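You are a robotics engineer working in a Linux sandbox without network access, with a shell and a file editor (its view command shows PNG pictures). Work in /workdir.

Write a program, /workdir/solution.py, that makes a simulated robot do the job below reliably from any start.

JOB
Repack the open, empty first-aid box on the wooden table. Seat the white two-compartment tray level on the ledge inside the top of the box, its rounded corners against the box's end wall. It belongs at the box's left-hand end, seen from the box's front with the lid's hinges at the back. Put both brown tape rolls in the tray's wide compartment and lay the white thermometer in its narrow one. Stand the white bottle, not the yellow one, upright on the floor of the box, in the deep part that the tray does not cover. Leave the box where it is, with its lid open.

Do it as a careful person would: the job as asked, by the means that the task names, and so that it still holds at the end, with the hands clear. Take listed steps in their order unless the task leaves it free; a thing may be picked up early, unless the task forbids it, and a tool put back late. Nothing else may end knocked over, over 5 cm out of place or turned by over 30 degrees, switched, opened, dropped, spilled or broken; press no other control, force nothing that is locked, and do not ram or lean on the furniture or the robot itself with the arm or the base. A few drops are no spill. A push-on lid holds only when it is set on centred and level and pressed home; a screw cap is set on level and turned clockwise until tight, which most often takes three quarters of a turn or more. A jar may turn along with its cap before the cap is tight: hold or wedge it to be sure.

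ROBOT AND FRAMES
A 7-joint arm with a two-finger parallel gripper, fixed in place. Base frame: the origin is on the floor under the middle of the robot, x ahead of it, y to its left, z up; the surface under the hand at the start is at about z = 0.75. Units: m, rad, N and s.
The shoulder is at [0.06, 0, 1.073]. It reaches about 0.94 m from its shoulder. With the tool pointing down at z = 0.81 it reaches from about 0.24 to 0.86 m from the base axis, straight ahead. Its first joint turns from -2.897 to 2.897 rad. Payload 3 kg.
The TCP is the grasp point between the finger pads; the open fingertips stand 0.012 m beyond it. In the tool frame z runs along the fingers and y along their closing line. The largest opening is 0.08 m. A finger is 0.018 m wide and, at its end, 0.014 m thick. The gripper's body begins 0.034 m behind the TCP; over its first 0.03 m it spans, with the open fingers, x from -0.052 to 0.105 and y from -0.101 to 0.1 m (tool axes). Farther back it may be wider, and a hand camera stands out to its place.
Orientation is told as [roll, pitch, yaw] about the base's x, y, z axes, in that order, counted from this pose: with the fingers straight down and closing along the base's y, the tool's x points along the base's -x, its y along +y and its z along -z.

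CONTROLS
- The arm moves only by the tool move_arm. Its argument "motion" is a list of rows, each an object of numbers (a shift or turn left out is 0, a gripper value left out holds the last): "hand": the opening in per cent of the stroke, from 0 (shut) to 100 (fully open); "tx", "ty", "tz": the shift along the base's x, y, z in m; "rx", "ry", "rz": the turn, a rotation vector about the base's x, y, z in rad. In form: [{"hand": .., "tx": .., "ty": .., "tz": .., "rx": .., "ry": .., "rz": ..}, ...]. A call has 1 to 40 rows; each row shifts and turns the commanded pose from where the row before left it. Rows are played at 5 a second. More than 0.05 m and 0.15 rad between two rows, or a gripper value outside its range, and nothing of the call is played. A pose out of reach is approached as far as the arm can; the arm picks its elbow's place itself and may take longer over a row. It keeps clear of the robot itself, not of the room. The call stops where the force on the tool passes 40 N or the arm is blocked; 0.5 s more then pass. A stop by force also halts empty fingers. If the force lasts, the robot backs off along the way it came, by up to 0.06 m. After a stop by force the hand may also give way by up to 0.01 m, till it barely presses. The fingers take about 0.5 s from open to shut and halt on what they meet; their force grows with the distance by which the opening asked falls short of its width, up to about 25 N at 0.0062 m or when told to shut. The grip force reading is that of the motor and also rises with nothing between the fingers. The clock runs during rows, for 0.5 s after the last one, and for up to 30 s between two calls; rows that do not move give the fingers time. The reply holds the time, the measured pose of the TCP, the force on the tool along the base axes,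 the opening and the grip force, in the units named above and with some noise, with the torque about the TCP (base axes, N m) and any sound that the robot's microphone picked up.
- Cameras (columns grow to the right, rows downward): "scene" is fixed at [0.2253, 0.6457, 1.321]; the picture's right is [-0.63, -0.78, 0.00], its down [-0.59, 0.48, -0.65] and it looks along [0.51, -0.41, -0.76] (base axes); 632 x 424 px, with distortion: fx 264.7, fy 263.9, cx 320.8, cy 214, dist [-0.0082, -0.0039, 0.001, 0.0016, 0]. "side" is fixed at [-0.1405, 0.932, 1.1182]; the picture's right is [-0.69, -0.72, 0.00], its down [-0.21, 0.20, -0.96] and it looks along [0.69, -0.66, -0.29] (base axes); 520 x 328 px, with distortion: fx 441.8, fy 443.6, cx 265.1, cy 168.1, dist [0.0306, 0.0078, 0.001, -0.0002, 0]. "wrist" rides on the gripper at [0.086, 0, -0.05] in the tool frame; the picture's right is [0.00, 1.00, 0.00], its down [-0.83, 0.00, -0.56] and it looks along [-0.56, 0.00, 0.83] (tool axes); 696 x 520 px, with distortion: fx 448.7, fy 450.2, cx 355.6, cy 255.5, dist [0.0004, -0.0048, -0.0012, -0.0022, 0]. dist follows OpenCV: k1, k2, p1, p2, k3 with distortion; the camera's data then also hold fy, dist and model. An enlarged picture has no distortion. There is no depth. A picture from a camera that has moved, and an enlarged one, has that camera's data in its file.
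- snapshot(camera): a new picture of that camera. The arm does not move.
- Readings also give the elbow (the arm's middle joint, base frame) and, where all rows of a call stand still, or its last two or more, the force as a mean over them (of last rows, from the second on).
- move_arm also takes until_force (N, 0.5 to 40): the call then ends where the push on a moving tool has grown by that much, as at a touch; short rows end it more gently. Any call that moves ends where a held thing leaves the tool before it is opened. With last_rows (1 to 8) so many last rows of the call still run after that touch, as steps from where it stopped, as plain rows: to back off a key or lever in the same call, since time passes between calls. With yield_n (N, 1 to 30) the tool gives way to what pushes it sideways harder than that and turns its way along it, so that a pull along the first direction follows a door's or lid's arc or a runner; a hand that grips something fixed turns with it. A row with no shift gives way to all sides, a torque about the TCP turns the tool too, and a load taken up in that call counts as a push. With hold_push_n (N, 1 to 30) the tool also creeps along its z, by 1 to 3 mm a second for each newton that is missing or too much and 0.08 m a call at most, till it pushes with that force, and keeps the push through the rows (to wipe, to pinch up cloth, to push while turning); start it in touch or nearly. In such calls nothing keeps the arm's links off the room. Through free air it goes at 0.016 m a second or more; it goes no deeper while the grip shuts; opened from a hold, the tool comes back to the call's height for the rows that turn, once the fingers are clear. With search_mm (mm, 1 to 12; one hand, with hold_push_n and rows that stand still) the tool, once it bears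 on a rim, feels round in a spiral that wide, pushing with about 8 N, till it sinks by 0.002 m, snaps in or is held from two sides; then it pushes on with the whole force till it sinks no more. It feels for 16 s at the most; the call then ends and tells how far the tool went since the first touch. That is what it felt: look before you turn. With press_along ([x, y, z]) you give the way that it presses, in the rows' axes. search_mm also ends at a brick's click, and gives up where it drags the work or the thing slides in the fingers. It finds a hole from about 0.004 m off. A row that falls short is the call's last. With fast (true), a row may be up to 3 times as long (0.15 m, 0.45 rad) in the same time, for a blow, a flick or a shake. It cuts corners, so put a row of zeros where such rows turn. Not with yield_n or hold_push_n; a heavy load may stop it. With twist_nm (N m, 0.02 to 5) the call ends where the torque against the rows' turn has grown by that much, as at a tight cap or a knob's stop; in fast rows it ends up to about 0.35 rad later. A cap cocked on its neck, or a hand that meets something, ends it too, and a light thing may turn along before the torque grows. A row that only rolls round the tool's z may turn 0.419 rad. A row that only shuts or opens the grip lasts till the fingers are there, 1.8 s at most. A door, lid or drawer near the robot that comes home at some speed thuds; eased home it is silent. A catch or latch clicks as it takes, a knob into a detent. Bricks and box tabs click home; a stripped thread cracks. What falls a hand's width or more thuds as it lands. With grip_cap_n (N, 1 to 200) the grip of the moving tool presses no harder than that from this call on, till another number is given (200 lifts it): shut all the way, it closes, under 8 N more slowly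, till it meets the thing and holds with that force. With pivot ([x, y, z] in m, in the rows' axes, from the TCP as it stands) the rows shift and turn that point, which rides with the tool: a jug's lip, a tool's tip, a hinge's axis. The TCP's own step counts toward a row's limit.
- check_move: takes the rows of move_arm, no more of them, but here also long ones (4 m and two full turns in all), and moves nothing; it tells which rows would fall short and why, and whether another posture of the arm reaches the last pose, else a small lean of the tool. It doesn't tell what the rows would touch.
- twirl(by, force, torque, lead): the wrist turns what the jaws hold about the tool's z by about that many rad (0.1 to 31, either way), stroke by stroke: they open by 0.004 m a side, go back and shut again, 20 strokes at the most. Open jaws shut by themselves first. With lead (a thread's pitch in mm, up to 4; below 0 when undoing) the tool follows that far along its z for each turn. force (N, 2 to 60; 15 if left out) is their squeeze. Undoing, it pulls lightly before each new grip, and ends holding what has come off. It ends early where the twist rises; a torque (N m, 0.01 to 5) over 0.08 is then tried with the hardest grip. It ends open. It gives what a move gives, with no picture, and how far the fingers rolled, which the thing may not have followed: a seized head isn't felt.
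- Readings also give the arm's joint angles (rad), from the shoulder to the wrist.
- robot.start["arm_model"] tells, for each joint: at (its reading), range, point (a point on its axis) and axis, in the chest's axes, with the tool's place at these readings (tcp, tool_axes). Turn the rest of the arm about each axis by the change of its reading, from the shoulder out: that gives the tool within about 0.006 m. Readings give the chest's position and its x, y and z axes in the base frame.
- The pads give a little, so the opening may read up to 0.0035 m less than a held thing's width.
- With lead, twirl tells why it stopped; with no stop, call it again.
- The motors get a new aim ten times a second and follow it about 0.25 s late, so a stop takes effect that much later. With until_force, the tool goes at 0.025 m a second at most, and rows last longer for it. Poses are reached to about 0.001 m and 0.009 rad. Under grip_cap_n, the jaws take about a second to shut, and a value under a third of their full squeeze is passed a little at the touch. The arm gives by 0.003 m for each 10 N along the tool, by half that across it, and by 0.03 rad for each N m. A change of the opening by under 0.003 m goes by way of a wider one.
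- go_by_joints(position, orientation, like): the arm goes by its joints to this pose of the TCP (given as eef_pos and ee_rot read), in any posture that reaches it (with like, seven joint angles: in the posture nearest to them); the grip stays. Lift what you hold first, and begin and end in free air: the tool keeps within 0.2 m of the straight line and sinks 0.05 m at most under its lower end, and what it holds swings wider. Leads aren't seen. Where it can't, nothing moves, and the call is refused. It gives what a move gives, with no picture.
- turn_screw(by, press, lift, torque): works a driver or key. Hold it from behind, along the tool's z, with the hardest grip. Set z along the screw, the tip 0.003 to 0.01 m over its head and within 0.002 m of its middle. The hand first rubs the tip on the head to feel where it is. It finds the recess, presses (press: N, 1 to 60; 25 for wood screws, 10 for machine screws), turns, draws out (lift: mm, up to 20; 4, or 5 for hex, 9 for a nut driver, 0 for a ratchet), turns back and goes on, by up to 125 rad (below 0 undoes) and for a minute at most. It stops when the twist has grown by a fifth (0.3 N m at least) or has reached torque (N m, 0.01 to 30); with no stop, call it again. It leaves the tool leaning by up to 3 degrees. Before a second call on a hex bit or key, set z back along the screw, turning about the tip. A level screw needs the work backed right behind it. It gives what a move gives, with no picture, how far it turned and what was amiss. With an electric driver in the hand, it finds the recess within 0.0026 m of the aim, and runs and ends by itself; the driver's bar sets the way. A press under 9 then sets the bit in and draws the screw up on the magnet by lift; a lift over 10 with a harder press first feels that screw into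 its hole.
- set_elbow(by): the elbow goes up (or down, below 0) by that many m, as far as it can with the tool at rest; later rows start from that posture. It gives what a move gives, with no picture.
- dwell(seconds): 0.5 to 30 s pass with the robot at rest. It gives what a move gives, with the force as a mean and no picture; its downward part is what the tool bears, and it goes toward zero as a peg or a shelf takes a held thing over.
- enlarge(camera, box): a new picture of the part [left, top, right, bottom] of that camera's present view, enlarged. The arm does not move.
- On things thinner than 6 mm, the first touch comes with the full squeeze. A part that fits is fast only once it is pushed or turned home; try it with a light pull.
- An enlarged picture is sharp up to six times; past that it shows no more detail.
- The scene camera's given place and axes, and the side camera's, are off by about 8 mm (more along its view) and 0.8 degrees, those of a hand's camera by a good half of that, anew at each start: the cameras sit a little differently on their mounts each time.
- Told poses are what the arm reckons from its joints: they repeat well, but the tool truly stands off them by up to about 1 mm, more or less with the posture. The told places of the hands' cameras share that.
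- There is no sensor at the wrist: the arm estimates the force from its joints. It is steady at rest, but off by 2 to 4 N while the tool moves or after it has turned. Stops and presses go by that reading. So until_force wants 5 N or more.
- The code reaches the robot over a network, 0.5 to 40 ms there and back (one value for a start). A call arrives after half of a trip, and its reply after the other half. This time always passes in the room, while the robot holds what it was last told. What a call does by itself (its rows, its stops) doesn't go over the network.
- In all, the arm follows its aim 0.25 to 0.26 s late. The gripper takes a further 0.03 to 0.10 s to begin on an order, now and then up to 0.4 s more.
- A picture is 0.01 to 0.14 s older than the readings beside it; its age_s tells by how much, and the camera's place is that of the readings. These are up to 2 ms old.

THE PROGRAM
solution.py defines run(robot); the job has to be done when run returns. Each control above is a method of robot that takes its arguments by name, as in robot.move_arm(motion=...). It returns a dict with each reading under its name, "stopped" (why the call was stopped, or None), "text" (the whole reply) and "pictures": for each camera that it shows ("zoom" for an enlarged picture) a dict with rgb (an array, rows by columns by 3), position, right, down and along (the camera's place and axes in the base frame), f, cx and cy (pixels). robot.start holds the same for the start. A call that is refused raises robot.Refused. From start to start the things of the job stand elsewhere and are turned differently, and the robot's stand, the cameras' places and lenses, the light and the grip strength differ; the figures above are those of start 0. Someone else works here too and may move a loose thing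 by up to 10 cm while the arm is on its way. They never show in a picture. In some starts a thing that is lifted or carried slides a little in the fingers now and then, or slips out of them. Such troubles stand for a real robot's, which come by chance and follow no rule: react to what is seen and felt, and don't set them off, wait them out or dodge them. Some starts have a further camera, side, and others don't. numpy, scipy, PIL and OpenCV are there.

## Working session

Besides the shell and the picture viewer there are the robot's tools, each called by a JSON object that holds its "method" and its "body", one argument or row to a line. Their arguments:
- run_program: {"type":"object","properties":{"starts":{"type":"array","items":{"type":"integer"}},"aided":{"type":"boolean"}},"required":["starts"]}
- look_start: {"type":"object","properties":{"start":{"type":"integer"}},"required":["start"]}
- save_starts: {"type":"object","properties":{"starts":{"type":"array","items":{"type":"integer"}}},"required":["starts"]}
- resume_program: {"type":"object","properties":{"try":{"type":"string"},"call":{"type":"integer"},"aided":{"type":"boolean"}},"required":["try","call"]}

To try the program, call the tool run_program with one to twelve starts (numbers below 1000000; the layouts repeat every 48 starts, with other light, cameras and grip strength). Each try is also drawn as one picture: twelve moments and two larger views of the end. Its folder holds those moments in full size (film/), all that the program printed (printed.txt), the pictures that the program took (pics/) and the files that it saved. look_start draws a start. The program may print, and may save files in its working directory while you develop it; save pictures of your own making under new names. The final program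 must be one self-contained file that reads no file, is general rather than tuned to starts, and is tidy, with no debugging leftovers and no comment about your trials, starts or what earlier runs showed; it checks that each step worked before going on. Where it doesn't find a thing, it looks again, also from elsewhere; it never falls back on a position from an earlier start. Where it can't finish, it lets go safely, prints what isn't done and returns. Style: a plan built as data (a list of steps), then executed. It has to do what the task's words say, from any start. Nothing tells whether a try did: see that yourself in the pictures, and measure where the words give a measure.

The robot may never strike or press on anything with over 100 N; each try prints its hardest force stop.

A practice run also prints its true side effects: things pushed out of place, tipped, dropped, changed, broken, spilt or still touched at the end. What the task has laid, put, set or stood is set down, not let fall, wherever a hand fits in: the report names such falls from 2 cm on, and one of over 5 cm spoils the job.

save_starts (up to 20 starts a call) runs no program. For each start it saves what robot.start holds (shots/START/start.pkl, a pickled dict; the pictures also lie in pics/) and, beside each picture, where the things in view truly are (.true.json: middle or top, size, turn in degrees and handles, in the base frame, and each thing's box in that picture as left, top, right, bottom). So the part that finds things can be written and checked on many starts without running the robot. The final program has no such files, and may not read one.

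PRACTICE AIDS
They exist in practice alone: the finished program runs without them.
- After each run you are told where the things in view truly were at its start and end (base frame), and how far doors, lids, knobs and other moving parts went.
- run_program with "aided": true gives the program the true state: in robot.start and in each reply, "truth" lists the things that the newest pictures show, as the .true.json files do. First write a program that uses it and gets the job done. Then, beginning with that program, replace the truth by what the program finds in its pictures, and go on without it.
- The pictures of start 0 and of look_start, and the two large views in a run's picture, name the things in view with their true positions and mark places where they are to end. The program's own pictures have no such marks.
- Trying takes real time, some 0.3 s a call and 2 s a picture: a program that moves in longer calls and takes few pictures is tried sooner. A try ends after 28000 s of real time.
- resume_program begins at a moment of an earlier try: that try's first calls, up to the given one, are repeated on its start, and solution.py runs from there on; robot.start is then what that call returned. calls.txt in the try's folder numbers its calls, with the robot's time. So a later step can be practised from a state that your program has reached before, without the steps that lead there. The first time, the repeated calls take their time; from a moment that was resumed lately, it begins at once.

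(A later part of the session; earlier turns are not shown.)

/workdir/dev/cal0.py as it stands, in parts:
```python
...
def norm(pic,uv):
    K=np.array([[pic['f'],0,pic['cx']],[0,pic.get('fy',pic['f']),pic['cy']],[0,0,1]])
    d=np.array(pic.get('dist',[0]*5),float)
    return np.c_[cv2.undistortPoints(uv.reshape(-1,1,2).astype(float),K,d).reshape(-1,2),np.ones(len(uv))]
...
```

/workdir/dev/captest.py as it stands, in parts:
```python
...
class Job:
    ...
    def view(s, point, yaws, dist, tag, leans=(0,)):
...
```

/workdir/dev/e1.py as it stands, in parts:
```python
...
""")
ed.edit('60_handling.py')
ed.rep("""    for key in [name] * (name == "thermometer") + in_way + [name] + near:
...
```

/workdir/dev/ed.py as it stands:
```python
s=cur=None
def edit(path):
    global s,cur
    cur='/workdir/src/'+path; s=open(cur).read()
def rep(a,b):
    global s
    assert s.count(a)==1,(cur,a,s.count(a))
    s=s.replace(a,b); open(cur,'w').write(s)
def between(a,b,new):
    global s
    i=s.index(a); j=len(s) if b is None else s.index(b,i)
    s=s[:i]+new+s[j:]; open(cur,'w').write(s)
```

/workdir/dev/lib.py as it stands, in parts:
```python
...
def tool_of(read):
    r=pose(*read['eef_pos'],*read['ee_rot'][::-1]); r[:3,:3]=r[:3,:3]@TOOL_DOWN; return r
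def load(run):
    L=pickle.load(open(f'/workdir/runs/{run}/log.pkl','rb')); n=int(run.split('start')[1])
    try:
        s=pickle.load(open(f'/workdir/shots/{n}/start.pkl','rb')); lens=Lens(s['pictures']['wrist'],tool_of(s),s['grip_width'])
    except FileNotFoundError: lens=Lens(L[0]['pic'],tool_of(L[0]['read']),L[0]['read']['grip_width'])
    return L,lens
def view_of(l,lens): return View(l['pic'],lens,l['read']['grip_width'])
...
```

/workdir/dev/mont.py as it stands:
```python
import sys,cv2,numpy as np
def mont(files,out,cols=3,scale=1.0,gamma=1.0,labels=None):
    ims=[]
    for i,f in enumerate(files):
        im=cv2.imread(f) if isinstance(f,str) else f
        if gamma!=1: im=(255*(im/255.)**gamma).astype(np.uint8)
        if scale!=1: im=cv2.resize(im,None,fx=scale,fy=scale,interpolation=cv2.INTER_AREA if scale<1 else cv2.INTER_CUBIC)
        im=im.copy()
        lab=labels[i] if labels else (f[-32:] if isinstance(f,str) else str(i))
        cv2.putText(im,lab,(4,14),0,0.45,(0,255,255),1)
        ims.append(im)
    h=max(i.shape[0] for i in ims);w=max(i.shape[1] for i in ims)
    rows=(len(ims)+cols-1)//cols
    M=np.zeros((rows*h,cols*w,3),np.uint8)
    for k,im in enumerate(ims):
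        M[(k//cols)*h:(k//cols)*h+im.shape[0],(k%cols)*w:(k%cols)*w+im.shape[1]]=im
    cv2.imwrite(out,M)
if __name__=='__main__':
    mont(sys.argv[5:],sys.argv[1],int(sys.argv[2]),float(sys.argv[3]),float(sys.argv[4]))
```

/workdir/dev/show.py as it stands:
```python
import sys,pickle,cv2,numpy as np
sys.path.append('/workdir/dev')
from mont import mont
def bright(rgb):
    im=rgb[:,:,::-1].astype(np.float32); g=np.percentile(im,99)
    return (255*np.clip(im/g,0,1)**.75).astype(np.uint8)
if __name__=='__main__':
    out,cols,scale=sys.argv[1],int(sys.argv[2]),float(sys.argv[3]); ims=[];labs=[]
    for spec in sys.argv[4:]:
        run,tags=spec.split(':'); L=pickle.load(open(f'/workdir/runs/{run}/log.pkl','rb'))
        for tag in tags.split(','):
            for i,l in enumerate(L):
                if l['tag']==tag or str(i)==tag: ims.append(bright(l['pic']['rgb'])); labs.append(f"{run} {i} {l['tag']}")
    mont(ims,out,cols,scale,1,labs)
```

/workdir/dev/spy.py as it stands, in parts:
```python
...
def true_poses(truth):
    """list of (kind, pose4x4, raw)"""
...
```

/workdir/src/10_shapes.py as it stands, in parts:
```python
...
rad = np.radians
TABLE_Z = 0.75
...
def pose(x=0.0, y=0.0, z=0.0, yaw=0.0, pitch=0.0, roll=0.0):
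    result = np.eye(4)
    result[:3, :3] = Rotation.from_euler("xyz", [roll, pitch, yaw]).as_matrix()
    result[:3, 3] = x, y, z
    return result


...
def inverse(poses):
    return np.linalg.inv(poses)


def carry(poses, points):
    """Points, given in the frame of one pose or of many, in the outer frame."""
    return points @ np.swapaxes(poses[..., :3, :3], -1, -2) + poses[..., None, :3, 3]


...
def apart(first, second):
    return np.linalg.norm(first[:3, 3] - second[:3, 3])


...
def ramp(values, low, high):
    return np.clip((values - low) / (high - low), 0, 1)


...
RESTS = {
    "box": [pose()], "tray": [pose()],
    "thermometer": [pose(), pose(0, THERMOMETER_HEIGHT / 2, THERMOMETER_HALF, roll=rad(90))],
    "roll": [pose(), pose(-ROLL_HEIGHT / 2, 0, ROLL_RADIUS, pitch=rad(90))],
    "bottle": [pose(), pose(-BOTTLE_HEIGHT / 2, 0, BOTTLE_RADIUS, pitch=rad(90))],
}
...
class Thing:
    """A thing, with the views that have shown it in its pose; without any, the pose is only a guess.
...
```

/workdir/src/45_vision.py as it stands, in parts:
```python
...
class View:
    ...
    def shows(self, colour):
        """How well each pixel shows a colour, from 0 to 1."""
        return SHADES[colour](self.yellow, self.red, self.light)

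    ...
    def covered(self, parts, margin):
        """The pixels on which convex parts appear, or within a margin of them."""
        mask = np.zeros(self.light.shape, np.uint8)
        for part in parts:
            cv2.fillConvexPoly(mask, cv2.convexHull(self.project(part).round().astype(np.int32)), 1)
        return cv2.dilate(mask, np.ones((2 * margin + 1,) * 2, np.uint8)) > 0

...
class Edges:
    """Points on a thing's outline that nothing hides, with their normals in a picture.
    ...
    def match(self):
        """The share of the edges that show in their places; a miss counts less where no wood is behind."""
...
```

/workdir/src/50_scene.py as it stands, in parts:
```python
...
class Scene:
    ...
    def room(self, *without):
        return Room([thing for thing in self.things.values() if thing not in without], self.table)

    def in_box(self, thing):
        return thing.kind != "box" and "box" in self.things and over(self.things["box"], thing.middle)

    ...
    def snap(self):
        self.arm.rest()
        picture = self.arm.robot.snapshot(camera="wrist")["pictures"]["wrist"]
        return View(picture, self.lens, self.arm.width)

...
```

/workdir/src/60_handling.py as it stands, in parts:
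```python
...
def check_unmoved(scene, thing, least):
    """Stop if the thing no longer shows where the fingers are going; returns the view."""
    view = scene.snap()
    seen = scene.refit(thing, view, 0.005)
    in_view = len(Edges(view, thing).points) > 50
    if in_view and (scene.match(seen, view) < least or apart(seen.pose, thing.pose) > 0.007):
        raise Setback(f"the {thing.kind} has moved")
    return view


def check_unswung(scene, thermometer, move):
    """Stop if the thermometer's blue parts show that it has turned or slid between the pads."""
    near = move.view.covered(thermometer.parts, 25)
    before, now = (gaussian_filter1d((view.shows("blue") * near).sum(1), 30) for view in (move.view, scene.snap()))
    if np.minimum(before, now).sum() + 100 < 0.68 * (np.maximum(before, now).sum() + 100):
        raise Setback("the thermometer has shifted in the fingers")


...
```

View /workdir/view/a.png

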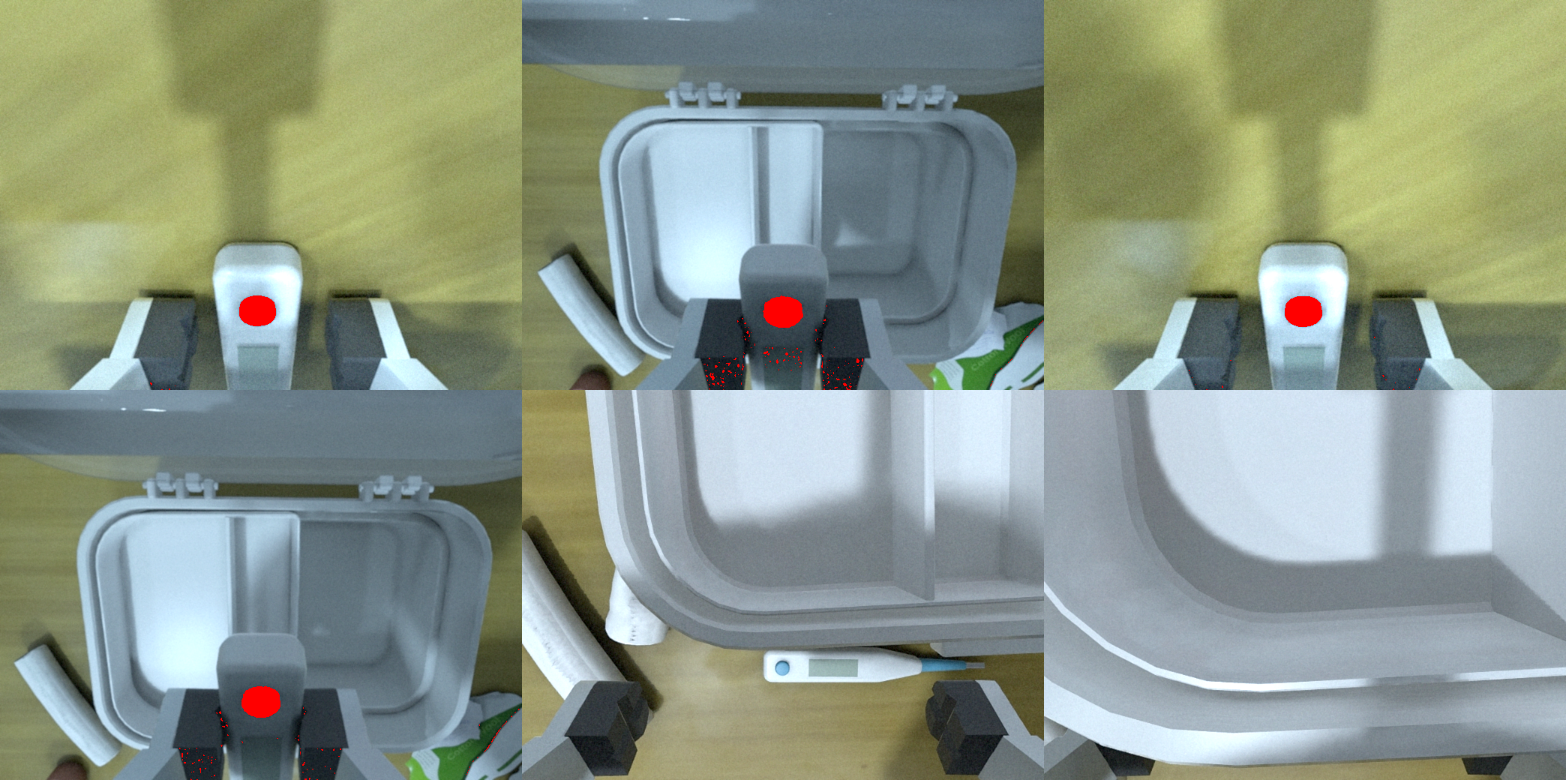

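```bash
cd /workdir && sed -n 1,62p src/45_vision.py && sed -n 92,215p src/45_vision.py; grep -n "check_unswung" dev/t*.py
```

```text
# ---------------------------------------------------------------------------------------------
# Pictures
# ---------------------------------------------------------------------------------------------

def camera_pose(picture):
    result = np.eye(4)
    result[:3] = np.array([picture[key] for key in ("right", "down", "along", "position")]).T
    return result


def brown(yellow, red, light):
    return ramp(red, 0.28, 0.42) * ramp(red, 1.1, 0.9)


def wood(yellow, red, light):
    return ramp(yellow, 0.25, 0.45) * ramp(yellow, 1.2, 1.0) * ramp(red, -0.05, 0.05) * ramp(red, 0.42, 0.3)


def green_label(yellow, red, light):
    dark = ramp(cv2.dilate(light, np.ones((41, 41))) - light, 0.5, 0.8)
    return cv2.dilate(ramp(red, 0.15, 0.1) * ramp(0.3 * yellow - red, 0.02, 0.06) * dark, np.ones((3, 3)))


SHADES = {
    "wood": wood, "brown": brown, "label": green_label,
    "not brown": lambda *planes: 1 - brown(*planes),
    "white": lambda yellow, red, light: ramp(np.hypot(yellow, red), 0.45, 0.25),
    "blue": lambda yellow, red, light: ramp(red, -0.1, -0.3) * ramp(yellow, 0.15, -0.1),
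    "yellow": lambda yellow, red, light: ramp(yellow, 1.3, 1.8),
}


class Lens:
    """The wrist camera: its told seat on the tool, the error of that seat, and its colour cast."""

    def __init__(self, picture, tool, opening):
        self.seat = inverse(tool) @ camera_pose(picture)
        self.error = np.eye(4)
        self.cast = np.zeros(2)
        view = View(picture, self, opening)
        fingers = ~view.free & (view.light > np.median(view.light[~view.free])) & (view.shows("wood") < 0.5)
        self.cast = np.array([np.median(view.yellow[fingers]), np.median(view.red[fingers])])


class View:
    """A picture of the wrist camera. Hues are ratios of colours, which shadows leave as they are."""

    def __init__(self, picture, lens, opening):
        self.lens, self.told = lens, camera_pose(picture)
        self.focal = np.array([picture["f"], picture.get("fy", picture["f"])])
        self.centre = np.array([picture["cx"], picture["cy"]])
        self.distortion = np.array(picture.get("dist", np.zeros(5)), float)
        logs = np.log(cv2.GaussianBlur(picture["rgb"].astype(np.float32), (0, 0), 0.8) + 4)
        self.yellow = (logs[..., 0] + logs[..., 1]) / 2 - logs[..., 2] - np.float32(lens.cast[0])
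        self.red = logs[..., 0] - logs[..., 1] - np.float32(lens.cast[1])
        self.light = logs.mean(2)
        self.free = np.zeros(self.light.shape, bool)
        self.free[3:-3, 3:-3] = ~self.covered([carry(self.tool, part) for part in finger_parts(opening)], 6)[3:-3, 3:-3]

    @lru_cache(maxsize=8)
    def at(self, image, pixels):
        columns = np.clip(pixels[..., 0] + 0.5, 0, image.shape[1] - 1).astype(int)
        return image[np.clip(pixels[..., 1] + 0.5, 0, image.shape[0] - 1).astype(int), columns]

    def covered(self, parts, margin):
        """The pixels on which convex parts appear, or within a margin of them."""
        mask = np.zeros(self.light.shape, np.uint8)
        for part in parts:
            cv2.fillConvexPoly(mask, cv2.convexHull(self.project(part).round().astype(np.int32)), 1)
        return cv2.dilate(mask, np.ones((2 * margin + 1,) * 2, np.uint8)) > 0

    def change(self, image, pixels, normals, offsets):
        """By how much an image rises across each normal, at each offset along it."""
        ends = [pixels[:, None] + (offsets + side)[:, None] * normals[:, None] for side in (-1, 1)]
        before, after = (map_coordinates(image, [e[..., 1], e[..., 0]], order=1, mode="nearest") for e in ends)
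        return after - before


# ---------------------------------------------------------------------------------------------
# Edges of things, and poses fitted to them
# ---------------------------------------------------------------------------------------------

EDGE_SPACING, LEAST_CONTRAST, HUE_BLEED = 6.0, 0.008, 0.5
EDGE_TOLERANCE = 0.0008
LENS_PLAY = np.array([0.006, 0.006, 0.01, 0.012, 0.012, 0.012])
ON_LEVEL, ANY_WAY = np.array([0.02, 0.02, 0.0, 0.0, 0.0, 0.3]), np.array([0.02, 0.02, 0.02, 0.3, 0.3, 0.3])


def level_line(points, by_hue=False, up=1):
    return points[::up], np.tile([0.0, 0.0, up], (len(points), 1)), by_hue


def band(radius, z):
    return lathe((radius, z)), lathe((1.0, 0.0)), False


# Mixtures of yellow and red that rise from a thing to what lies round it.
HUES = {"roll": [(0.0, -1.0), (0.8, -0.8)]}
AGAINST_WOOD = [(0.9, 0.45)]

# Closed lines that show on a thing besides its outline, the way their surface faces, and whether hue marks them.
LINES = {
    "roll": [level_line(lathe((CORE_RADIUS, ROLL_HEIGHT)), True), level_line(lathe((CORE_RADIUS, 0.0)), True, -1)],
    "tray": [level_line(rounded(*TRAY_HALF, TRAY_RIM, *TRAY_CORNERS)),
             level_line(rounded(0.0395, 0.076, TRAY_RIM, 0.030, 0.0005) + [WIDE_X, 0, 0]),
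             level_line(rounded(0.0205, 0.076, TRAY_RIM, 0.0005, 0.002) + [NARROW_X, 0, 0])],
    "thermometer": [level_line(lathe((0.0036, 0.0115)) + [-0.0535, 0, 0], True),
                    level_line(np.array([(0.052, 0.002, 0.0065), (0.026, 0.003, 0.0075),
                                         (0.026, -0.003, 0.0075), (0.052, -0.002, 0.0065)]), True)],
    "bottle": [level_line(lathe((CAP_RADIUS, BOTTLE_HEIGHT))), band(BOTTLE_RADIUS, 0.008), band(BOTTLE_RADIUS, 0.056)],
}


def along_line(view, corners):
    """Evenly spaced points on a closed line, their outward normals in the picture, and the corners they follow."""
    corners = np.vstack([corners, corners[:1]])
    lengths = np.linalg.norm(np.diff(corners, axis=0), axis=1)
    distances = np.linalg.norm((corners[1:] + corners[:-1]) / 2 - view.camera[:3, 3], axis=1)
    run = np.r_[0, np.cumsum(lengths / distances * view.focal[0])]
    marks = np.arange(EDGE_SPACING / 2, run[-1], EDGE_SPACING)
    points = np.stack([np.interp(marks, run, axis) for axis in corners.T], 1)
    index = np.searchsorted(run, marks) - 1
    ahead = unit(view.project(points + 1e-4 * unit(corners[index + 1] - corners[index])) - view.project(points))
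    return points, ahead[:, ::-1] * [1, -1], index


class Edges:
    """Points on a thing's outline that nothing hides, with their normals in a picture.

    Against the wood, the change of hue marks the outline. Where white stands against white
    (plain), changes of brightness count too, and so do the lines on the thing."""

    def __init__(self, view, thing, others=(), plain=False):
        plain = plain or thing.askew
        self.view, self.kind, self.plain = view, thing.kind, plain
        self.pixels_per_metre = view.focal[0] / np.linalg.norm(thing.middle - view.camera[:3, 3])
        parts = thing.parts
        shapes = [view.project(part).astype(np.float32) for part in parts]
        hulls = [cv2.convexHull(shape, returnPoints=False)[:, 0] for shape in shapes]
        found = []
        for k, part in enumerate(parts):
            points, normals, _ = along_line(view, part[hulls[k]])
            rest = [shapes[j][hulls[j]] for j in range(len(parts)) if j != k]
            shown = np.array([all(cv2.pointPolygonTest(hull, pixel, True) < -1 for hull in rest)
                              for pixel in map(tuple, view.project(points))], bool)
            found.append((points[shown], normals[shown], np.ones(shown.sum(), bool)))
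        for corners, facing, by_hue in LINES.get(thing.kind, []):
            points, normals, index = along_line(view, carry(thing.pose, corners))
            shown = np.sum(facing[index] @ thing.pose[:3, :3].T * unit(view.camera[:3, 3] - points), 1) > 0.25
            shown &= plain or by_hue
            found.append((points[shown], -normals[shown], np.full(shown.sum(), by_hue)))
        points, normals, by_hue = (np.concatenate(column) for column in zip(*found))
        shown = view.at(view.free, view.project(points))
        holders = [other for other in others if other.kind in ("box", "tray") and other.kind != thing.kind]
        if holders and shown.any():
            toward = unit(view.camera[:3, 3] - points[shown])[:, None]
            rays = points[shown, None] + np.linspace(0.004, 0.12, 60)[:, None] * toward
            shown[shown] = Room(holders).distance(rays.reshape(-1, 3)).reshape(-1, 60).min(1) > 0.0003
        self.points, self.normals, self.by_hue = points[shown], normals[shown], by_hue[shown]

    def contrast(self, offsets):
        """How strong an edge of the right sort lies at each offset along each normal."""
        view, pixels = self.view, self.view.project(self.points)
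        yellow, red = (view.change(image, pixels, self.normals, offsets + HUE_BLEED)
                       for image in (view.yellow, view.red))
        hue = np.max([a * yellow + b * red for a, b in HUES.get(self.kind, AGAINST_WOOD)], 0)
        light = 0.35 * self.plain * abs(view.change(view.light, pixels, self.normals, offsets))
        return np.where(self.by_hue[:, None], np.maximum(hue - 0.06, 0) + light * ramp(hue, -0.12, -0.06),
                        light * ramp(abs(hue), 0.2, 0.1))

    def offsets(self, window):
        """How far along its normal each point's edge lies, and how strong it is."""
        offsets = np.arange(-window - 1, window + 1.1, 0.5)
        contrast = self.contrast(offsets)
        peaks = (contrast[:, 1:-1] >= contrast[:, :-2]) & (contrast[:, 1:-1] > contrast[:, 2:])
        best = 1 + np.argmax(peaks * contrast[:, 1:-1] * np.exp(-(offsets[1:-1] / window) ** 2), 1)
        before, peak, after = (contrast[np.arange(len(best)), best + k] for k in (-1, 0, 1))
        finer = np.clip((before - after) / np.minimum(2 * (before + after - 2 * peak), -1e-9), -1, 1)
        return offsets[best] + 0.5 * finer, peak * peaks.any(1)

    def window(self, reach):
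        return np.ceil(max(2.0, reach * self.pixels_per_metre))

    def match(self):
```

```bash
cd /workdir/dev && ls -d ../runs/*_start*/log.pkl | sed 's/.*runs\///;s/_start.*//' | sort | uniq -c | tr '\n' ' '; du -sh ../runs; cat > t45.py <<'PYEOF'
from lib import *
import multiprocessing as mp, os
def job(run):
    try: L,lens=load(run)
    except Exception as e: return []
    out=[]
    for a,b in zip(L,L[1:]):
        if a['tag']=='take thermometer' and b['tag']=='set_down thermometer' and b['read']['grip_width']>.004:
            ra,rb=([r for k,T,r in true_poses(l['truth']) if k=='thermometer'] for l in (a,b))
            if not ra or not rb: continue
            ca,cb=(carry(inverse(tool_of(l['read'])),np.array([r[0]['centre']]))[0] for l,r in((a,ra),(b,rb)))
            va,vb=view_of(a,lens),view_of(b,lens)
            edge=abs((ra[0].get('tilt') or 0)-90)<30
            T=pose(*ra[0]['centre'][:2],TABLE_Z,rad(ra[0]['yaw']))@RESTS['thermometer'][int(edge)]
            near=va.covered(Thing('thermometer',T).parts,25)
            planes=[np.stack([v.yellow,v.red,v.light]).astype(np.float16) for v in(va,vb)]
            out.append(dict(run=run,call=b['call'],d=(cb-ca)*1000,edge=edge,near=near,planes=planes))
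    return out
if __name__=='__main__':
    runs=[f.split('/')[-2] for f in sorted(glob.glob('/workdir/runs/0[23]*_start*/log.pkl'))]
    with mp.Pool(2) as p: R=sum(p.map(job,runs,1),[])
    pickle.dump(R,open('/tmp/swung.pkl','wb')); print(len(R))
PYEOF
time python3 t45.py
```

```text
      1 004       1 005       1 006       1 007       8 008       1 010       8 011       1 013      10 016       6 017      12 018      10 022      12 023       8 024       6 025       6 026      12 027       6 028      12 029      12 030      12 033       8 037       6 038 12G	../runs
126
real	0m9.843s
user	0m5.242s
sys	0m2.622s
```

```bash
cd /workdir/dev && cat > t46.py <<'PYEOF'
from lib import *
R=pickle.load(open('/tmp/swung.pkl','rb'))
def old(y,r,l): return ramp(r,-.1,-.3)*ramp(y,.15,-.1)
def opened(k): return lambda y,r,l: cv2.morphologyEx(old(y,r,l).astype(np.float32),cv2.MORPH_OPEN,np.ones((k,k),np.uint8))
def median(k): return lambda y,r,l: old(cv2.medianBlur(y,5),cv2.medianBlur(r,5),l)
def solid(k): return lambda y,r,l: cv2.morphologyEx((old(y,r,l)>.5).astype(np.uint8),cv2.MORPH_OPEN,np.ones((k,k),np.uint8)).astype(float)
F=[old,opened(7),opened(11),solid(7),solid(11)]
rows=[]
for e in R:
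    out=[]
    for f in F:
        a,b=(gaussian_filter1d((f(*p.astype(np.float32))*e['near']).sum(1),30) for p in e['planes'])
        out.append((np.minimum(a,b).sum()+100)/(np.maximum(a,b).sum()+100))
    rows.append((np.linalg.norm(e['d']),e,out,a.sum(),b.sum()))
for d,e,out,a,b in sorted(rows,key=lambda r:r[0]):
    if d>2.5 or min(out)<.8 or e['edge']: print(f"{e['run']:14s}{e['call']:4d} d {d:5.1f} edge {int(e['edge'])}",' '.join(f'{x:.2f}' for x in out),f'{a:.0f} {b:.0f}')
PYEOF
python3 t46.py
```

```text
038_start11    194 d   0.4 edge 0 0.62 0.89 0.92 0.93 0.94 1659 1777
038_start11    314 d   0.6 edge 0 0.66 0.90 0.94 0.95 0.95 1646 1735
038_start11    372 d   0.7 edge 0 0.68 0.91 0.93 0.94 0.95 1703 1794
038_start11    254 d   0.7 edge 0 0.68 0.91 0.93 0.94 0.94 1656 1768
038_start11    490 d   0.9 edge 0 0.66 0.90 0.93 0.94 0.94 1666 1774
038_start11    520 d   0.9 edge 0 0.76 0.94 0.95 0.96 0.96 1683 1749
038_start11    430 d   1.0 edge 0 0.69 0.92 0.93 0.94 0.94 1658 1759
033_start64    195 d   1.1 edge 0 0.73 1.00 1.00 1.00 1.00 0 0
038_start11    460 d   1.2 edge 0 0.67 0.90 0.93 0.94 0.94 1651 1759
038_start11    402 d   1.2 edge 0 0.69 0.88 0.90 0.90 0.90 1633 1751
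038_start11    284 d   1.3 edge 0 0.67 0.91 0.94 0.94 0.95 1652 1742
026_start25    115 d   1.4 edge 0 0.78 0.87 0.90 0.96 0.97 1260 1297
027_start53    151 d   1.4 edge 1 0.96 0.96 0.99 0.97 0.99 6470 6536
037_start3     149 d   1.5 edge 1 0.96 0.97 0.98 0.97 0.99 6078 6004
038_start11    164 d   1.6 edge 0 0.61 0.88 0.92 0.93 0.94 1652 1761
038_start11    342 d   1.7 edge 0 0.65 0.90 0.94 0.95 0.96 1694 1775
038_start11    224 d   1.7 edge 0 0.62 0.85 0.88 0.89 0.89 1643 1783
025_start2     172 d   2.5 edge 0 0.85 0.89 0.90 0.90 0.90 1039 1116
030_start101   142 d   2.5 edge 0 0.95 0.95 0.94 0.95 0.95 5432 5187
030_start125   138 d   2.6 edge 0 0.85 0.91 0.91 0.90 0.90 1122 1182
033_start125   404 d   2.7 edge 0 0.67 1.00 1.00 1.00 1.00 0 0
029_start72    168 d   2.9 edge 0 0.91 0.90 0.89 0.92 0.92 6935 6776
027_start48    145 d   3.1 edge 0 0.92 0.91 0.90 0.93 0.92 5451 5586
030_start122   146 d   3.5 edge 0 0.88 0.88 0.87 0.87 0.86 9016 7788
027_start52    134 d   3.5 edge 0 0.89 0.88 0.87 0.89 0.87 8135 7649
029_start66    131 d   3.7 edge 0 0.92 0.98 0.98 0.97 0.97 1160 1198
030_start115   185 d   3.8 edge 0 0.96 0.96 0.96 0.96 0.94 1097 1176
033_start53    133 d   3.8 edge 0 0.91 0.89 0.86 0.89 0.86 4901 4407
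033_start15    153 d   3.9 edge 0 0.85 0.85 0.85 0.85 0.85 6270 6268
024_start55    122 d   4.2 edge 0 0.98 1.00 1.00 1.00 1.00 0 0
025_start1     167 d   4.4 edge 0 0.89 0.89 0.90 0.89 0.90 5174 4935
026_start0     115 d   4.4 edge 0 0.89 0.89 0.89 0.89 0.89 6795 6076
024_start50    198 d   5.3 edge 1 0.95 0.94 0.73 0.95 1.00 0 0
024_start52    106 d   5.7 edge 0 0.84 0.84 0.83 0.85 0.84 7867 7387
024_start49     98 d   7.1 edge 0 0.74 0.71 0.71 0.71 0.71 7151 6690
024_start50    112 d   8.2 edge 0 0.60 0.60 0.60 0.60 0.60 1514 1586
025_start1      84 d  19.3 edge 0 0.65 0.65 0.65 0.65 0.65 6484 4283
025_start13     89 d  20.3 edge 0 0.61 0.60 0.60 0.60 0.59 1263 710
025_start2     118 d  22.6 edge 0 0.53 0.52 0.50 0.51 0.48 1058 461
026_start20    106 d  23.0 edge 0 0.51 0.52 0.51 0.51 0.51 5185 3071
026_start2     118 d  23.1 edge 0 0.44 0.44 0.42 0.45 0.42 1062 416
026_start25     87 d  23.3 edge 0 0.47 0.47 0.47 0.48 0.47 1250 605
025_start5     110 d  25.1 edge 0 0.48 0.48 0.48 0.48 0.48 6912 3704
033_start22    159 d  28.2 edge 0 0.30 0.29 0.29 0.29 0.29 4602 2862
033_start42    151 d  29.2 edge 0 0.55 0.54 0.54 0.54 0.54 5993 3680
026_start5      89 d  34.4 edge 0 0.28 0.28 0.27 0.28 0.27 7188 2561
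033_start125   162 d  39.8 edge 0 0.39 0.36 0.18 0.35 0.08 1176 0
```

```bash
cd /workdir/dev && cat > e2.py <<'PYEOF'
import ed
ed.edit('60_handling.py')
ed.rep("""    in_view = len(Edges(view, thing).points) > 50
    if in_view and (scene.match(seen, view) < least or apart(seen.pose, thing.pose) > 0.007):
""", """    edges = Edges(view, seen, scene.room(thing).things, scene.in_box(thing))
    if len(edges.points) > 50 and (edges.match() < least or apart(seen.pose, thing.pose) > 0.007):
""")
ed.rep("""    before, now = (gaussian_filter1d((view.shows("blue") * near).sum(1), 30) for view in (move.view, scene.snap()))
""", """    blues = [cv2.morphologyEx(view.shows("blue"), cv2.MORPH_OPEN, np.ones((7, 7))) for view in (move.view, scene.snap())]
    before, now = (gaussian_filter1d((blue * near).sum(1), 30) for blue in blues)
""")
PYEOF
python3 e2.py; awk 'length>120{print FILENAME": "FNR}' ../src/*.py; sed -n 215,420p ../src/45_vision.py
```

```text
../src/60_handling.py: 59
    def match(self):
        """The share of the edges that show in their places; a miss counts less where no wood is behind."""
        tolerance = self.window(EDGE_TOLERANCE)
        offsets, strength = self.offsets(tolerance + 1)
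        found = ramp(strength, 0.004, 0.025) * (abs(offsets) < tolerance)
        behind = self.view.at(self.view.shows("wood"), self.view.project(self.points) + 3 * tolerance * self.normals)
        missed = (1 - found) * (1.0 if self.plain else 0.4 + 0.6 * behind)
        return found.sum() / (found.sum() + missed.sum() + 2)


def pull(edges, frame):
    """Pixels along their normals by which edges move for each unit of a twist in a frame."""
    pixels = edges.view.project(edges.points)
    slopes = np.stack([np.sum((edges.view.project(edges.points + 1e-5 * axis) - pixels) * edges.normals, 1) / 1e-5
                       for axis in frame[:3, :3].T], 1)
    return np.c_[slopes, np.cross(carry(inverse(frame), edges.points), slopes)]


def level_frame(thing):
    return pose(*thing.middle)


def fit(sightings, reach, others=(), plain=False, lens=None):
    """Move things, each given with its views, onto edges that lie within reach; with a lens, fit its error too."""
    plays = [ANY_WAY if thing.askew else ON_LEVEL for thing, _ in sightings]
    scale = np.concatenate(plays + [LENS_PLAY * (lens is not None)])
    frames = [level_frame(thing) for thing, _ in sightings]
    moved = np.zeros(len(scale))
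    for reach in np.geomspace(reach, EDGE_TOLERANCE, 5 if lens is None else 9):
        rows, wanted, windows = [], [], []
        for k, (thing, views) in enumerate(sightings):
            for view in views:
                edges = Edges(view, thing, others, plain)
                offsets, strength = edges.offsets(edges.window(reach))
                found = strength > LEAST_CONTRAST
                row = np.zeros((found.sum(), len(scale)))
                row[:, 6 * k:6 * k + 6] = pull(edges, frames[k])[found]
                row[:, -6:] = -pull(edges, view.camera)[found]
                rows.append(row * scale)
                wanted.append(offsets[found])
                windows.append(np.full(found.sum(), edges.window(reach)))
        rows, wanted, windows = np.vstack(rows), np.concatenate(wanted), np.concatenate(windows)
        step = np.zeros(len(scale))
        for share in np.geomspace(2.0, 0.35, 10):
            weights = 0.2 / (1 + ((wanted - rows @ step) / (share * windows)) ** 2) ** 2
            step = np.linalg.solve(rows.T * weights @ rows + np.eye(len(scale)), rows.T @ (weights * wanted) - moved)
        moved += step
        twists = [twist(vector) for vector in (step * scale).reshape(-1, 6)]
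        for (thing, _), own, change in zip(sightings, frames, twists):
            thing.pose = own @ change @ inverse(own) @ thing.pose
        if lens is not None:
            lens.error = lens.error @ twists[-1]


# ---------------------------------------------------------------------------------------------
# Finding things by their colours
# ---------------------------------------------------------------------------------------------

def on_axis(xs, z, ys=(0.0,)):
    return block(xs, ys, (z,))


# Points that show a colour from whichever side they are seen; the first of them leads the search.
COLOURS = {
    "box": [("white", np.vstack([[(0, -0.06, 0.05)], rounded(0.108, 0.062, 0.004, 0.029),
                                 rounded(0.123, 0.083, 0.097, 0.036)]))],
    "tray": [("white", np.vstack([[(0, 0, 0.016)], rounded(0.058, 0.073, 0.002, 0.027, 0.002)[::2],
                                  rounded(0.058, 0.073, 0.031, 0.027, 0.002)[1::2],
                                  block((-0.058, 0.0, 0.058), (-0.035, 0.0, 0.035), (0.016,))]))],
    "roll": [("brown", lathe((0.012, 0.004))[::2]), ("not brown", lathe((0.027, 0.012))[::2])],
    "thermometer": [("blue", np.vstack([on_axis((0.038, 0.029, 0.034, 0.043, 0.048), 0.0055),
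                                        on_axis((-0.052,), 0.011)])),
                    ("white", on_axis((-0.06, -0.045, -0.03, -0.015, 0.0), 0.0055, (-0.006, 0.006))),
                    ("white", on_axis((0.004, 0.010, 0.016), 0.0055))],
    "bottle": [("white", np.vstack([[(0, 0, 0.08)], lathe((0.014, 0.075), (0.008, 0.112))[::3]])),
               ("label", np.stack([lathe((0.018, z))[::3] for z in (0.012, 0.024, 0.036)], 1))],
}


def colour_match(view, poses, colour, points):
    """For each pose, the share of the points that show a colour; of each row of points one will do."""
    points = points.reshape(len(points), -1, 3)
    pixels = view.project(carry(poses, points.reshape(-1, 3))).reshape(len(poses), *points.shape[:2], 2)
    return np.where(view.at(view.free, pixels), view.at(view.shows(colour), pixels), 0.45).max(2).mean(1)


def surroundings(kind, rest):
    """Pairs of points round a resting thing, at its foot and top, of which one always shows the table."""
    points = carry(rest, np.vstack(SHAPES[kind]))
    grown = (points[:, None] + lathe((0.007, 0.0))[::2]).reshape(-1, 3)
    ring = evenly(cv2.convexHull(grown[:, :2].astype(np.float32))[:, 0], 32)
    ring = ring[ring[:, 1] < 0.02] if kind == "box" else ring
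    pairs = np.stack([np.c_[ring, np.full(len(ring), z)] for z in (0.0, points[:, 2].max())], 1)
    return carry(inverse(rest), pairs.reshape(-1, 3)).reshape(pairs.shape)


def likeness(view, kind, poses, around=None):
    """How well a picture's colours agree with a thing in each of the poses, from 0 to 1."""
    probes = COLOURS[kind] + ([] if around is None else [("wood", around)] * 2)
    shares = [colour_match(view, poses, *probe) for probe in probes]
    if kind == "bottle":
        end_on = abs(np.sum(poses[:, :3, 2] * unit(view.camera[:3, 3] - poses[:, :3, 3]), 1))
        shares[1] = np.maximum(shares[1], 0.8 * ramp(end_on, 0.85, 0.95))
    return np.prod(shares, 0) ** (2 / len(probes))


def best_apart(poses, scores, count):
    """The best poses that differ clearly from each other."""
    chosen = []
    while len(chosen) < count and scores.max(initial=0) > 0.2:
        best = poses[scores.argmax()]
        chosen.append(best)
        change = abs(poses - best)
        scores = np.where((change[:, :3, 3].max(1) < 0.025) & (change[:, :3, :3].max((1, 2)) < 0.5), 0, scores)
    return chosen


def find(view, kind, level=TABLE_Z, near=None, within=0.15, others=()):
    """What may be things of a kind that rest at a level, each with its score, the best first."""
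    colour, lead = COLOURS[kind][0][0], COLOURS[kind][0][1][:1]
    rows, columns = np.nonzero(((view.shows(colour) > 0.5) & view.free)[::2, ::2])
    if not len(rows):
        return []
    step = {"box": 0.016, "tray": 0.01, "bottle": 0.007}.get(kind, 0.003)
    found = []
    for rest in RESTS[kind]:
        around = surroundings(kind, rest) if level < TABLE_Z + 0.001 else None
        spots = view.on_level(2.0 * np.c_[columns, rows], level + carry(rest, lead)[0, 2])
        close = np.linalg.norm(spots[:, :2] - (view.camera[:2, 3] if near is None else near[:2]), axis=1)
        spots = step * np.unique(np.round(spots[close < (0.85 if near is None else within + 0.04), :2] / step), axis=0)
        yaws = [0] if kind in ROUND and tilt(rest) < 0.1 else range(0, 360, 5 if kind == "thermometer" else 12)
        poses, scores = [], []
        for yaw in yaws:
            turned = pose(0, 0, level, rad(yaw)) @ rest
            batch = shifted(np.repeat(turned[None], len(spots), 0), *(spots - carry(turned, lead)[0, :2]).T)
            if around is not None:
                batch = batch[colour_match(view, batch, "wood", around[::4]) > 0.3]
            poses.append(batch)
            scores.append(likeness(view, kind, batch, around))
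        for guess in best_apart(np.concatenate(poses), np.concatenate(scores), 4):
            for spread in (1.0, 0.5, 0.25):
                moves = scatter(150, spread * np.array([step, step, 0, 0, 0, 0.12 * (len(yaws) > 1)]))
                middle = level_frame(Thing(kind, guess))
                options = middle @ moves @ inverse(middle) @ guess
                guess = options[likeness(view, kind, options, around).argmax()]
            thing = Thing(kind, guess, [view])
            fit([(thing, [view])], 1.5 * step + 0.004, others, around is None)
            match = Edges(view, thing, others, around is None).match()
            score = match * likeness(view, kind, thing.pose[None], around)[0]
            found.append((score * (1.0 if rest is RESTS[kind][0] else 0.85), thing))
    return sorted(found, key=lambda entry: -entry[0])


def scatter(count, spread):
    """Small moves, the first of them none."""
    vectors = np.random.default_rng(count).normal(size=(count, 6)) * spread
    vectors[0] = 0
    moves = np.tile(np.eye(4), (count, 1, 1))
    moves[:, :3, :3], moves[:, :3, 3] = Rotation.from_rotvec(vectors[:, 3:]).as_matrix(), vectors[:, :3]
    return moves


# ---------------------------------------------------------------------------------------------
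# Finding a thing that has fallen askew
# ---------------------------------------------------------------------------------------------

DIRECTIONS = 8
RIMS = np.array([evenly(line, 28) for line, _, _ in LINES["tray"][1:]])


def line_maps(view, blur):
    """For each of some directions, how near each pixel lies to an edge that runs that way."""
    down, right = np.gradient(view.light)
    maps = []
    for angle in np.pi * np.arange(DIRECTIONS) / DIRECTIONS:
        across, along = (abs(down * np.cos(a) - right * np.sin(a)) for a in (angle, angle + np.pi / 2))
        edges = ramp(cv2.GaussianBlur(across - 1.5 * along, (0, 0), 1.0), 0.001, 0.012) * view.free
        maps.append(cv2.GaussianBlur(cv2.dilate(edges.astype(np.float32), np.ones((blur, blur))), (0, 0), blur / 2))
    return np.stack(maps, -1)


def rim_match(view, maps, poses):
    """For each pose of the tray, the share of its rims that lie along edges."""
    pixels = view.project(carry(poses, RIMS.reshape(-1, 3))).reshape(len(poses), *RIMS.shape[:2], 2)
    ahead = np.roll(pixels, -1, 2) - pixels
    ways = np.round(np.arctan2(ahead[..., 1], ahead[..., 0]) / np.pi * DIRECTIONS).astype(int) % DIRECTIONS
    return np.take_along_axis(view.at(maps, pixels + ahead / 2), ways[..., None], -1).mean((1, 2, 3))


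def find_askew(views, guess, others):
    """The pose near a guess, at any height and slant, that fits several views best; narrowed down in rounds."""
    corners = np.vstack(SHAPES[guess.kind])[::3]
    poses = guess.pose @ scatter(60000, [0.045, 0.045, 0.025, 0.3, 0.3, 0.5])
    for blur, keep, spread in ((11, 400, 1.0), (9, 200, 0.7), (7, 100, 0.5), (5, 50, 0.3), (3, 25, 0.15), (3, 1, 0.0)):
        spare = np.minimum(Room(others).spare(poses, corners), carry(poses, corners)[..., 2].min(1) - TABLE_Z)
        poses = poses[spare > min(-0.003 - 0.008 * spread, np.percentile(spare, 90))]
        scores = np.ones(len(poses))
        for view in views:
            maps = line_maps(view, blur)
            scores *= np.concatenate([rim_match(view, maps, chunk) * likeness(view, guess.kind, chunk)
                                      for chunk in np.array_split(poses, len(poses) // 1000 + 1)])
        best = poses[np.argsort(-scores)[:keep]]
        poses = np.vstack([best, np.resize(best, (8000, 4, 4)) @ scatter(8000, spread * np.repeat([0.008, 0.12], 3))])
    thing = Thing(guess.kind, poses[0], views, askew=True)
    fit([(thing, views)], 0.004, others)
    return thing
```

```bash
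cd /workdir/dev && cat > e3.py <<'PYEOF'
import ed
ed.edit('60_handling.py')
ed.rep("""    near = move.view.covered(thermometer.parts, 25)
    blues = [cv2.morphologyEx(view.shows("blue"), cv2.MORPH_OPEN, np.ones((7, 7))) for view in (move.view, scene.snap())]
""", """    near, grain = move.view.covered(thermometer.parts, 25), np.ones((7, 7))
    blues = [cv2.morphologyEx(view.shows("blue"), cv2.MORPH_OPEN, grain) for view in (move.view, scene.snap())]
""")
PYEOF
python3 e3.py; awk 'length>120{print FILENAME": "FNR}' ../src/*.py; grep -n -E "let_go|set_down|take |Setback|feel_down|stopped=" ../runs/033_start125/notes.txt | awk '$2>185 && $2<260 || /Setback/' | sed 's/  */ /g' | cut -c1-150 | head -40
```

```text
97:Setback: the arm was held up (stopped in row 17: the held thing left the tool; the commanded pose is now the measured one).
121:Setback: the thermometer has shifted in the fingers.
135:Setback: no grip on the thermometer.
142:Setback: no grip on the thermometer.
149:Setback: no grip on the thermometer.
156:Setback: no grip on the thermometer.
163:Setback: no grip on the thermometer.
170:Setback: no grip on the thermometer.
176: 189 297s p42 take bottle
178: 197 306s p43 feel_down : left 0.4 w 49.9
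181: 201 310s p44 set_down bottle
182: 207 320s p44 feel_down : left 3.9 w 24.7
183: 207 320s p44 let_go bottle
196:Setback: no grip on the bottle.
205:Setback: the bottle is not where it was.
213: 227 366s p50 take bottle
216: 235 374s p51 feel_down : left 4.8 w 49.7
217: 235 374s p51 let_go bottle
218:Setback: the fingers met something at the bottle.
232: 246 392s p54 take bottle
234: 252 398s p55 feel_down : left 0.9 w 49.4
237: 256 402s p56 set_down bottle
283:Setback: the thermometer has moved.
308:Setback: the arm was held up (stopped in row 1: the held thing left the tool; the commanded pose is now the measured one).
333:Setback: the arm was held up (stopped in row 25: the held thing left the tool; the commanded pose is now the measured one).
358:Setback: the arm was held up (stopped in row 1: the held thing left the tool; the commanded pose is now the measured one).
382:Setback: the thermometer has shifted in the fingers.
```

```bash
cd /workdir/dev && python3 - <<'PYEOF'
import pickle,numpy as np
np.set_printoptions(suppress=True,precision=4,linewidth=200)
M=pickle.load(open('/workdir/runs/033_start125/moves.pkl','rb'))
for m in M:
    if 200<=m['call']<=218:
        r=m['read']; b=[t for t in (r.get('truth') or []) if t['name']=='alcohol bottle'] if not isinstance(r.get('truth'),dict) else [t for t in r['truth']['things'] if t['name']=='alcohol bottle']
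        print(m['call'],m['tag'],m['name'],np.array(r['eef_pos']),np.array(r['ee_rot']),r['grip_width'],r['gripper_force'],r['contact_force'],[(t['centre'],t.get('tilt')) for t in b])
PYEOF
```

```text
200 take bottle move_arm [0.379  0.3149 0.8555] [0.007 0.002 0.538] 0.0247 30.6 [0.8, -1.7, 0.1] [([0.379, 0.315, 0.807], 1)]
201 take bottle move_arm [0.3787 0.3155 0.9358] [0.007 0.002 0.539] 0.0245 31.0 [0.8, -0.8, -0.1] [([0.379, 0.315, 0.885], 1)]
202 set_down bottle move_arm [0.7738 0.1332 0.9832] [0.004 0.004 2.349] 0.0247 30.4 [-0.4, 3.7, -4.5] [([0.775, 0.134, 0.933], 2)]
203 set_down bottle move_arm [0.7741 0.1337 0.904 ] [0.002 0.005 2.349] 0.0247 31.3 [-1.6, 1.3, -3.7] [([0.775, 0.135, 0.854], 2)]
204 set_down bottle move_arm [0.7738 0.1337 0.9028] [0.002 0.003 2.358] 0.0247 31.2 [-1.7, 1.6, -3.8] [([0.775, 0.135, 0.853], 2)]
205 set_down bottle move_arm [0.7748 0.1333 0.9027] [ 0.002 -0.009  2.358] 0.0247 31.1 [-0.1, 4.4, -4.3] [([0.775, 0.135, 0.852], 2)]
206 set_down bottle move_arm [0.7747 0.133  0.9032] [-0.002  0.007  2.356] 0.0247 30.9 [-1.9, 3.2, -3.9] [([0.776, 0.134, 0.853], 2)]
207 set_down bottle move_arm [0.7749 0.1335 0.8599] [-0.002  0.004  2.356] 0.0247 30.6 [1.2, 0.1, 3.6] [([0.776, 0.135, 0.81], 2)]
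208 let_go bottle move_arm [0.7749 0.1336 0.8601] [-0.002  0.005  2.356] 0.0456 0.1 [0.1, -0.7, -1.3] [([0.77, 0.129, 0.811], 4)]
209 let_go bottle move_arm [0.774  0.133  0.9812] [-0.002  0.004  2.356] 0.0456 0.1 [1.3, 0.6, -0.5] [([0.769, 0.128, 0.932], 4)]
210 look_into_box  move_arm [0.7579 0.1905 1.0227] [-0.003  0.178 -0.002] 0.0797 0.0 [0.4, -4.5, 4.4] [([0.749, 0.216, 0.973], 10)]
211 look_into_box  dwell [0.758  0.1901 1.0231] [-0.003  0.176 -0.002] 0.0797 0.1 [0.0, -4.4, 5.3] [([0.75, 0.215, 0.973], 10)]
213 search bottle move_arm [0.6891 0.1166 1.0774] [-0.003  0.003  0.183] 0.0797 0.1 [1.7, -4.9, 2.6] [([0.685, 0.142, 1.027], 2)]
214 search bottle dwell [0.6895 0.1167 1.0781] [-0.003  0.003  0.183] 0.0797 0.1 [1.3, -3.7, 3.7] [([0.685, 0.142, 1.028], 2)]
216 search bottle move_arm [0.7484 0.1434 1.0418] [-0.004  0.004  0.501] 0.0797 0.2 [0.5, -4.1, 1.5] [([0.736, 0.166, 0.992], 2)]
217 search bottle dwell [0.7483 0.1434 1.0415] [-0.004  0.002  0.499] 0.0797 0.1 [0.8, -4.8, 1.7] [([0.736, 0.166, 0.991], 2)]
```

```bash
cd /workdir && cat > solution.py <<'PYEOF'
def run(robot):
    def go(label, rows, **k):
        r = robot.move_arm(motion=rows, **k)
        t = r.get('truth') or []
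        t = t['things'] if isinstance(t, dict) else t
        print(label, r['eef_pos'], r['grip_width'], r['contact_force'], r['stopped'], [(x['centre'], x.get('tilt')) for x in t if x['name'] == 'alcohol bottle'])
        return r
    go('open', [{'hand': 57.5}] * 3)
    go('rise', [{'tz': .125 / 7}] * 7)
    r = go('shut', [{'hand': 0}])
    if r['grip_width'] > .02:
        go('down', [{'tz': -.005}] * 25, until_force=7)
        go('open', [{'hand': 57.5}] * 3)
        go('rise', [{'tz': .125 / 7}] * 7)
        go('shut', [{'hand': 0}])
    robot.snapshot(camera='wrist')
PYEOF
```

```text
(no output)
```

{"method": "resume_program", "body": {
  "try": "033_start125",
  "call": 207,
  "aided": true
}}

```text
start 125: the program ran to its end; ended at 335 s after 8 calls; force stops 0; side effects: alcohol bottle/cap is still touched; picture: runs/039_start125/film.png
truly, at the start (base frame, m): lift-out tray middle [0.513, 0.203, 0.766], turned 4.0 degrees; first-aid box ledge top [0.777, 0.244, 0.814], turned -89.0 degrees; plaster tape roll middle [0.55, 0.384, 0.762], turned 165.0 degrees; wide tray well top [0.493, 0.202, 0.753], turned 4.0 degrees; plaster tape roll middle [0.264, 0.353, 0.762], turned -16.0 degrees; digital thermometer middle [0.462, 0.612, 0.755], turned -21.0 degrees; narrow tray well top [0.553, 0.206, 0.753], turned 4.0 degrees; alcohol bottle middle [0.38, 0.314, 0.806], turned -99.0 degrees; bottle cap middle [0.38, 0.314, 0.857], turned -99.0 degrees; long wrapped bandage middle [0.516, 0.034, 0.762]; torn foil wrapper middle [0.612, -0.019, 0.753], its own corners [[0.592, 0.052, 0.75], [0.531, -0.009, 0.762], [0.636, -0.099, 0.77], [0.684, -0.028, 0.759]], 100% lying open; paper scrap middle [0.578, -0.083, 0.754],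 its own corners [[0.557, -0.089, 0.75], [0.589, -0.102, 0.75], [0.593, -0.08, 0.755], [0.568, -0.064, 0.75]], 100% lying open; torn paper sleeve middle [0.641, 0.014, 0.754], its own corners [[0.612, 0.038, 0.754], [0.63, -0.018, 0.759], [0.674, -0.008, 0.765], [0.654, 0.048, 0.76]], 100% lying open
truly, at the end (base frame, m): lift-out tray middle [0.775, 0.245, 0.831], turned -89.0 degrees; first-aid box ledge top [0.775, 0.246, 0.814], turned -90.0 degrees; plaster tape roll middle [0.793, 0.267, 0.83], turned 136.0 degrees; wide tray well top [0.775, 0.265, 0.817], turned -89.0 degrees; plaster tape roll middle [0.739, 0.266, 0.83], turned -91.0 degrees; digital thermometer middle [0.615, 0.24, 0.755], turned 112.0 degrees; narrow tray well top [0.776, 0.205, 0.817], turned -89.0 degrees; alcohol bottle middle [0.776, 0.135, 0.935], turned 7.0 degrees; first-aid box well top [0.775, 0.135, 0.753], turned -90.0 degrees; bottle cap middle [0.774, 0.134, 0.985], turned 7.0 degrees; first-aid box lid middle [0.928, 0.191, 0.931], turned to 109.4 degrees (shut 0.0, open 90.0); red carry handle middle [0.934, 0.19, 0.898], turned to 0.4 degrees (shut 0.0, open 90.0); red latch middle [0.948, 0.191, 1.044], turned to 70.7 degrees (shut 0.0, open 70.0); first-aid box middle [0.777, 0.191, 0.802], turned -90.0 degrees; paper scrap middle [0.737, 0.054, 0.753], its own corners [[0.738, 0.077, 0.751], [0.717, 0.049, 0.751], [0.735, 0.032, 0.753], [0.754, 0.059, 0.75]], 100% lying open; bottle cap middle [0.76, -0.093, 0.839], turned -58.0 degrees
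truly, parts that move: clear case lid turns from 0 (shut) to 95 (open) degrees: -0 at the start, -0 to -0 on the way, -0 at the end; red latch turns from 0 (shut) to 70 (open) degrees: 70.7 at the start, 70.7 to 70.7 on the way, 70.7 at the end; first-aid box lid turns from 0 (shut) to 90 (open) degrees: 107.7 at the start, 107.7 to 109.4 on the way, 109.4 at the end; red carry handle turns from 0 (shut) to 90 (open) degrees: 0.3 at the start, 0.3 to 0.4 on the way, 0.4 at the end
open [0.7749, 0.1336, 0.8602] 0.0456 [-0.1, -0.6, -1.4] None [([0.77, 0.129, 0.811], 4)]
rise [0.7739, 0.1333, 0.981] 0.0456 [1.3, 0.6, -0.5] None [([0.769, 0.128, 0.932], 4)]
shut [0.7741, 0.1332, 0.9806] 0.0247 [0.0, -0.6, -0.1] None [([0.776, 0.134, 0.931], 2)]
down [0.7748, 0.1328, 0.8601] 0.0247 [-0.3, 0.2, 1.6] stopped in row 25: the force on the tool changed by as much as was asked; the commanded pose now lies on the row's line, as far along as the tool got [([0.776, 0.134, 0.81], 2)]
open [0.7748, 0.1327, 0.8601] 0.0456 [-0.3, 0.2, -0.5] None [([0.77, 0.128, 0.81], 4)]
rise [0.774, 0.1329, 0.9845] 0.0456 [0.6, 0.3, -1.8] None [([0.769, 0.128, 0.935], 3)]
shut [0.7741, 0.1329, 0.9849] 0.025 [0.1, 1.6, -0.2] None [([0.776, 0.135, 0.935], 3)]
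```

```bash
cd /workdir/dev && ls ../runs/039_start125/pics | tail -3; python3 - <<'PYEOF'
from lib import *
L,lens=load('033_start125')
ims=[np.ascontiguousarray(bright(l['pic']['rgb'])) for l in L if l['call'] in (199,212,215)]
f=sorted(glob.glob('/workdir/runs/039_start125/pics/*wrist.png'))[-1]
ims.append(np.ascontiguousarray(bright(cv2.imread(f)[...,::-1])))
print(len(ims))
while len(ims)%2: ims.append(ims[0]*0)
cv2.imwrite('/workdir/view/a.png',np.vstack([np.hstack(ims[k:k+2]) for k in range(0,len(ims),2)]))
PYEOF
```

```text
249_wrist.json
249_wrist.png
4
```

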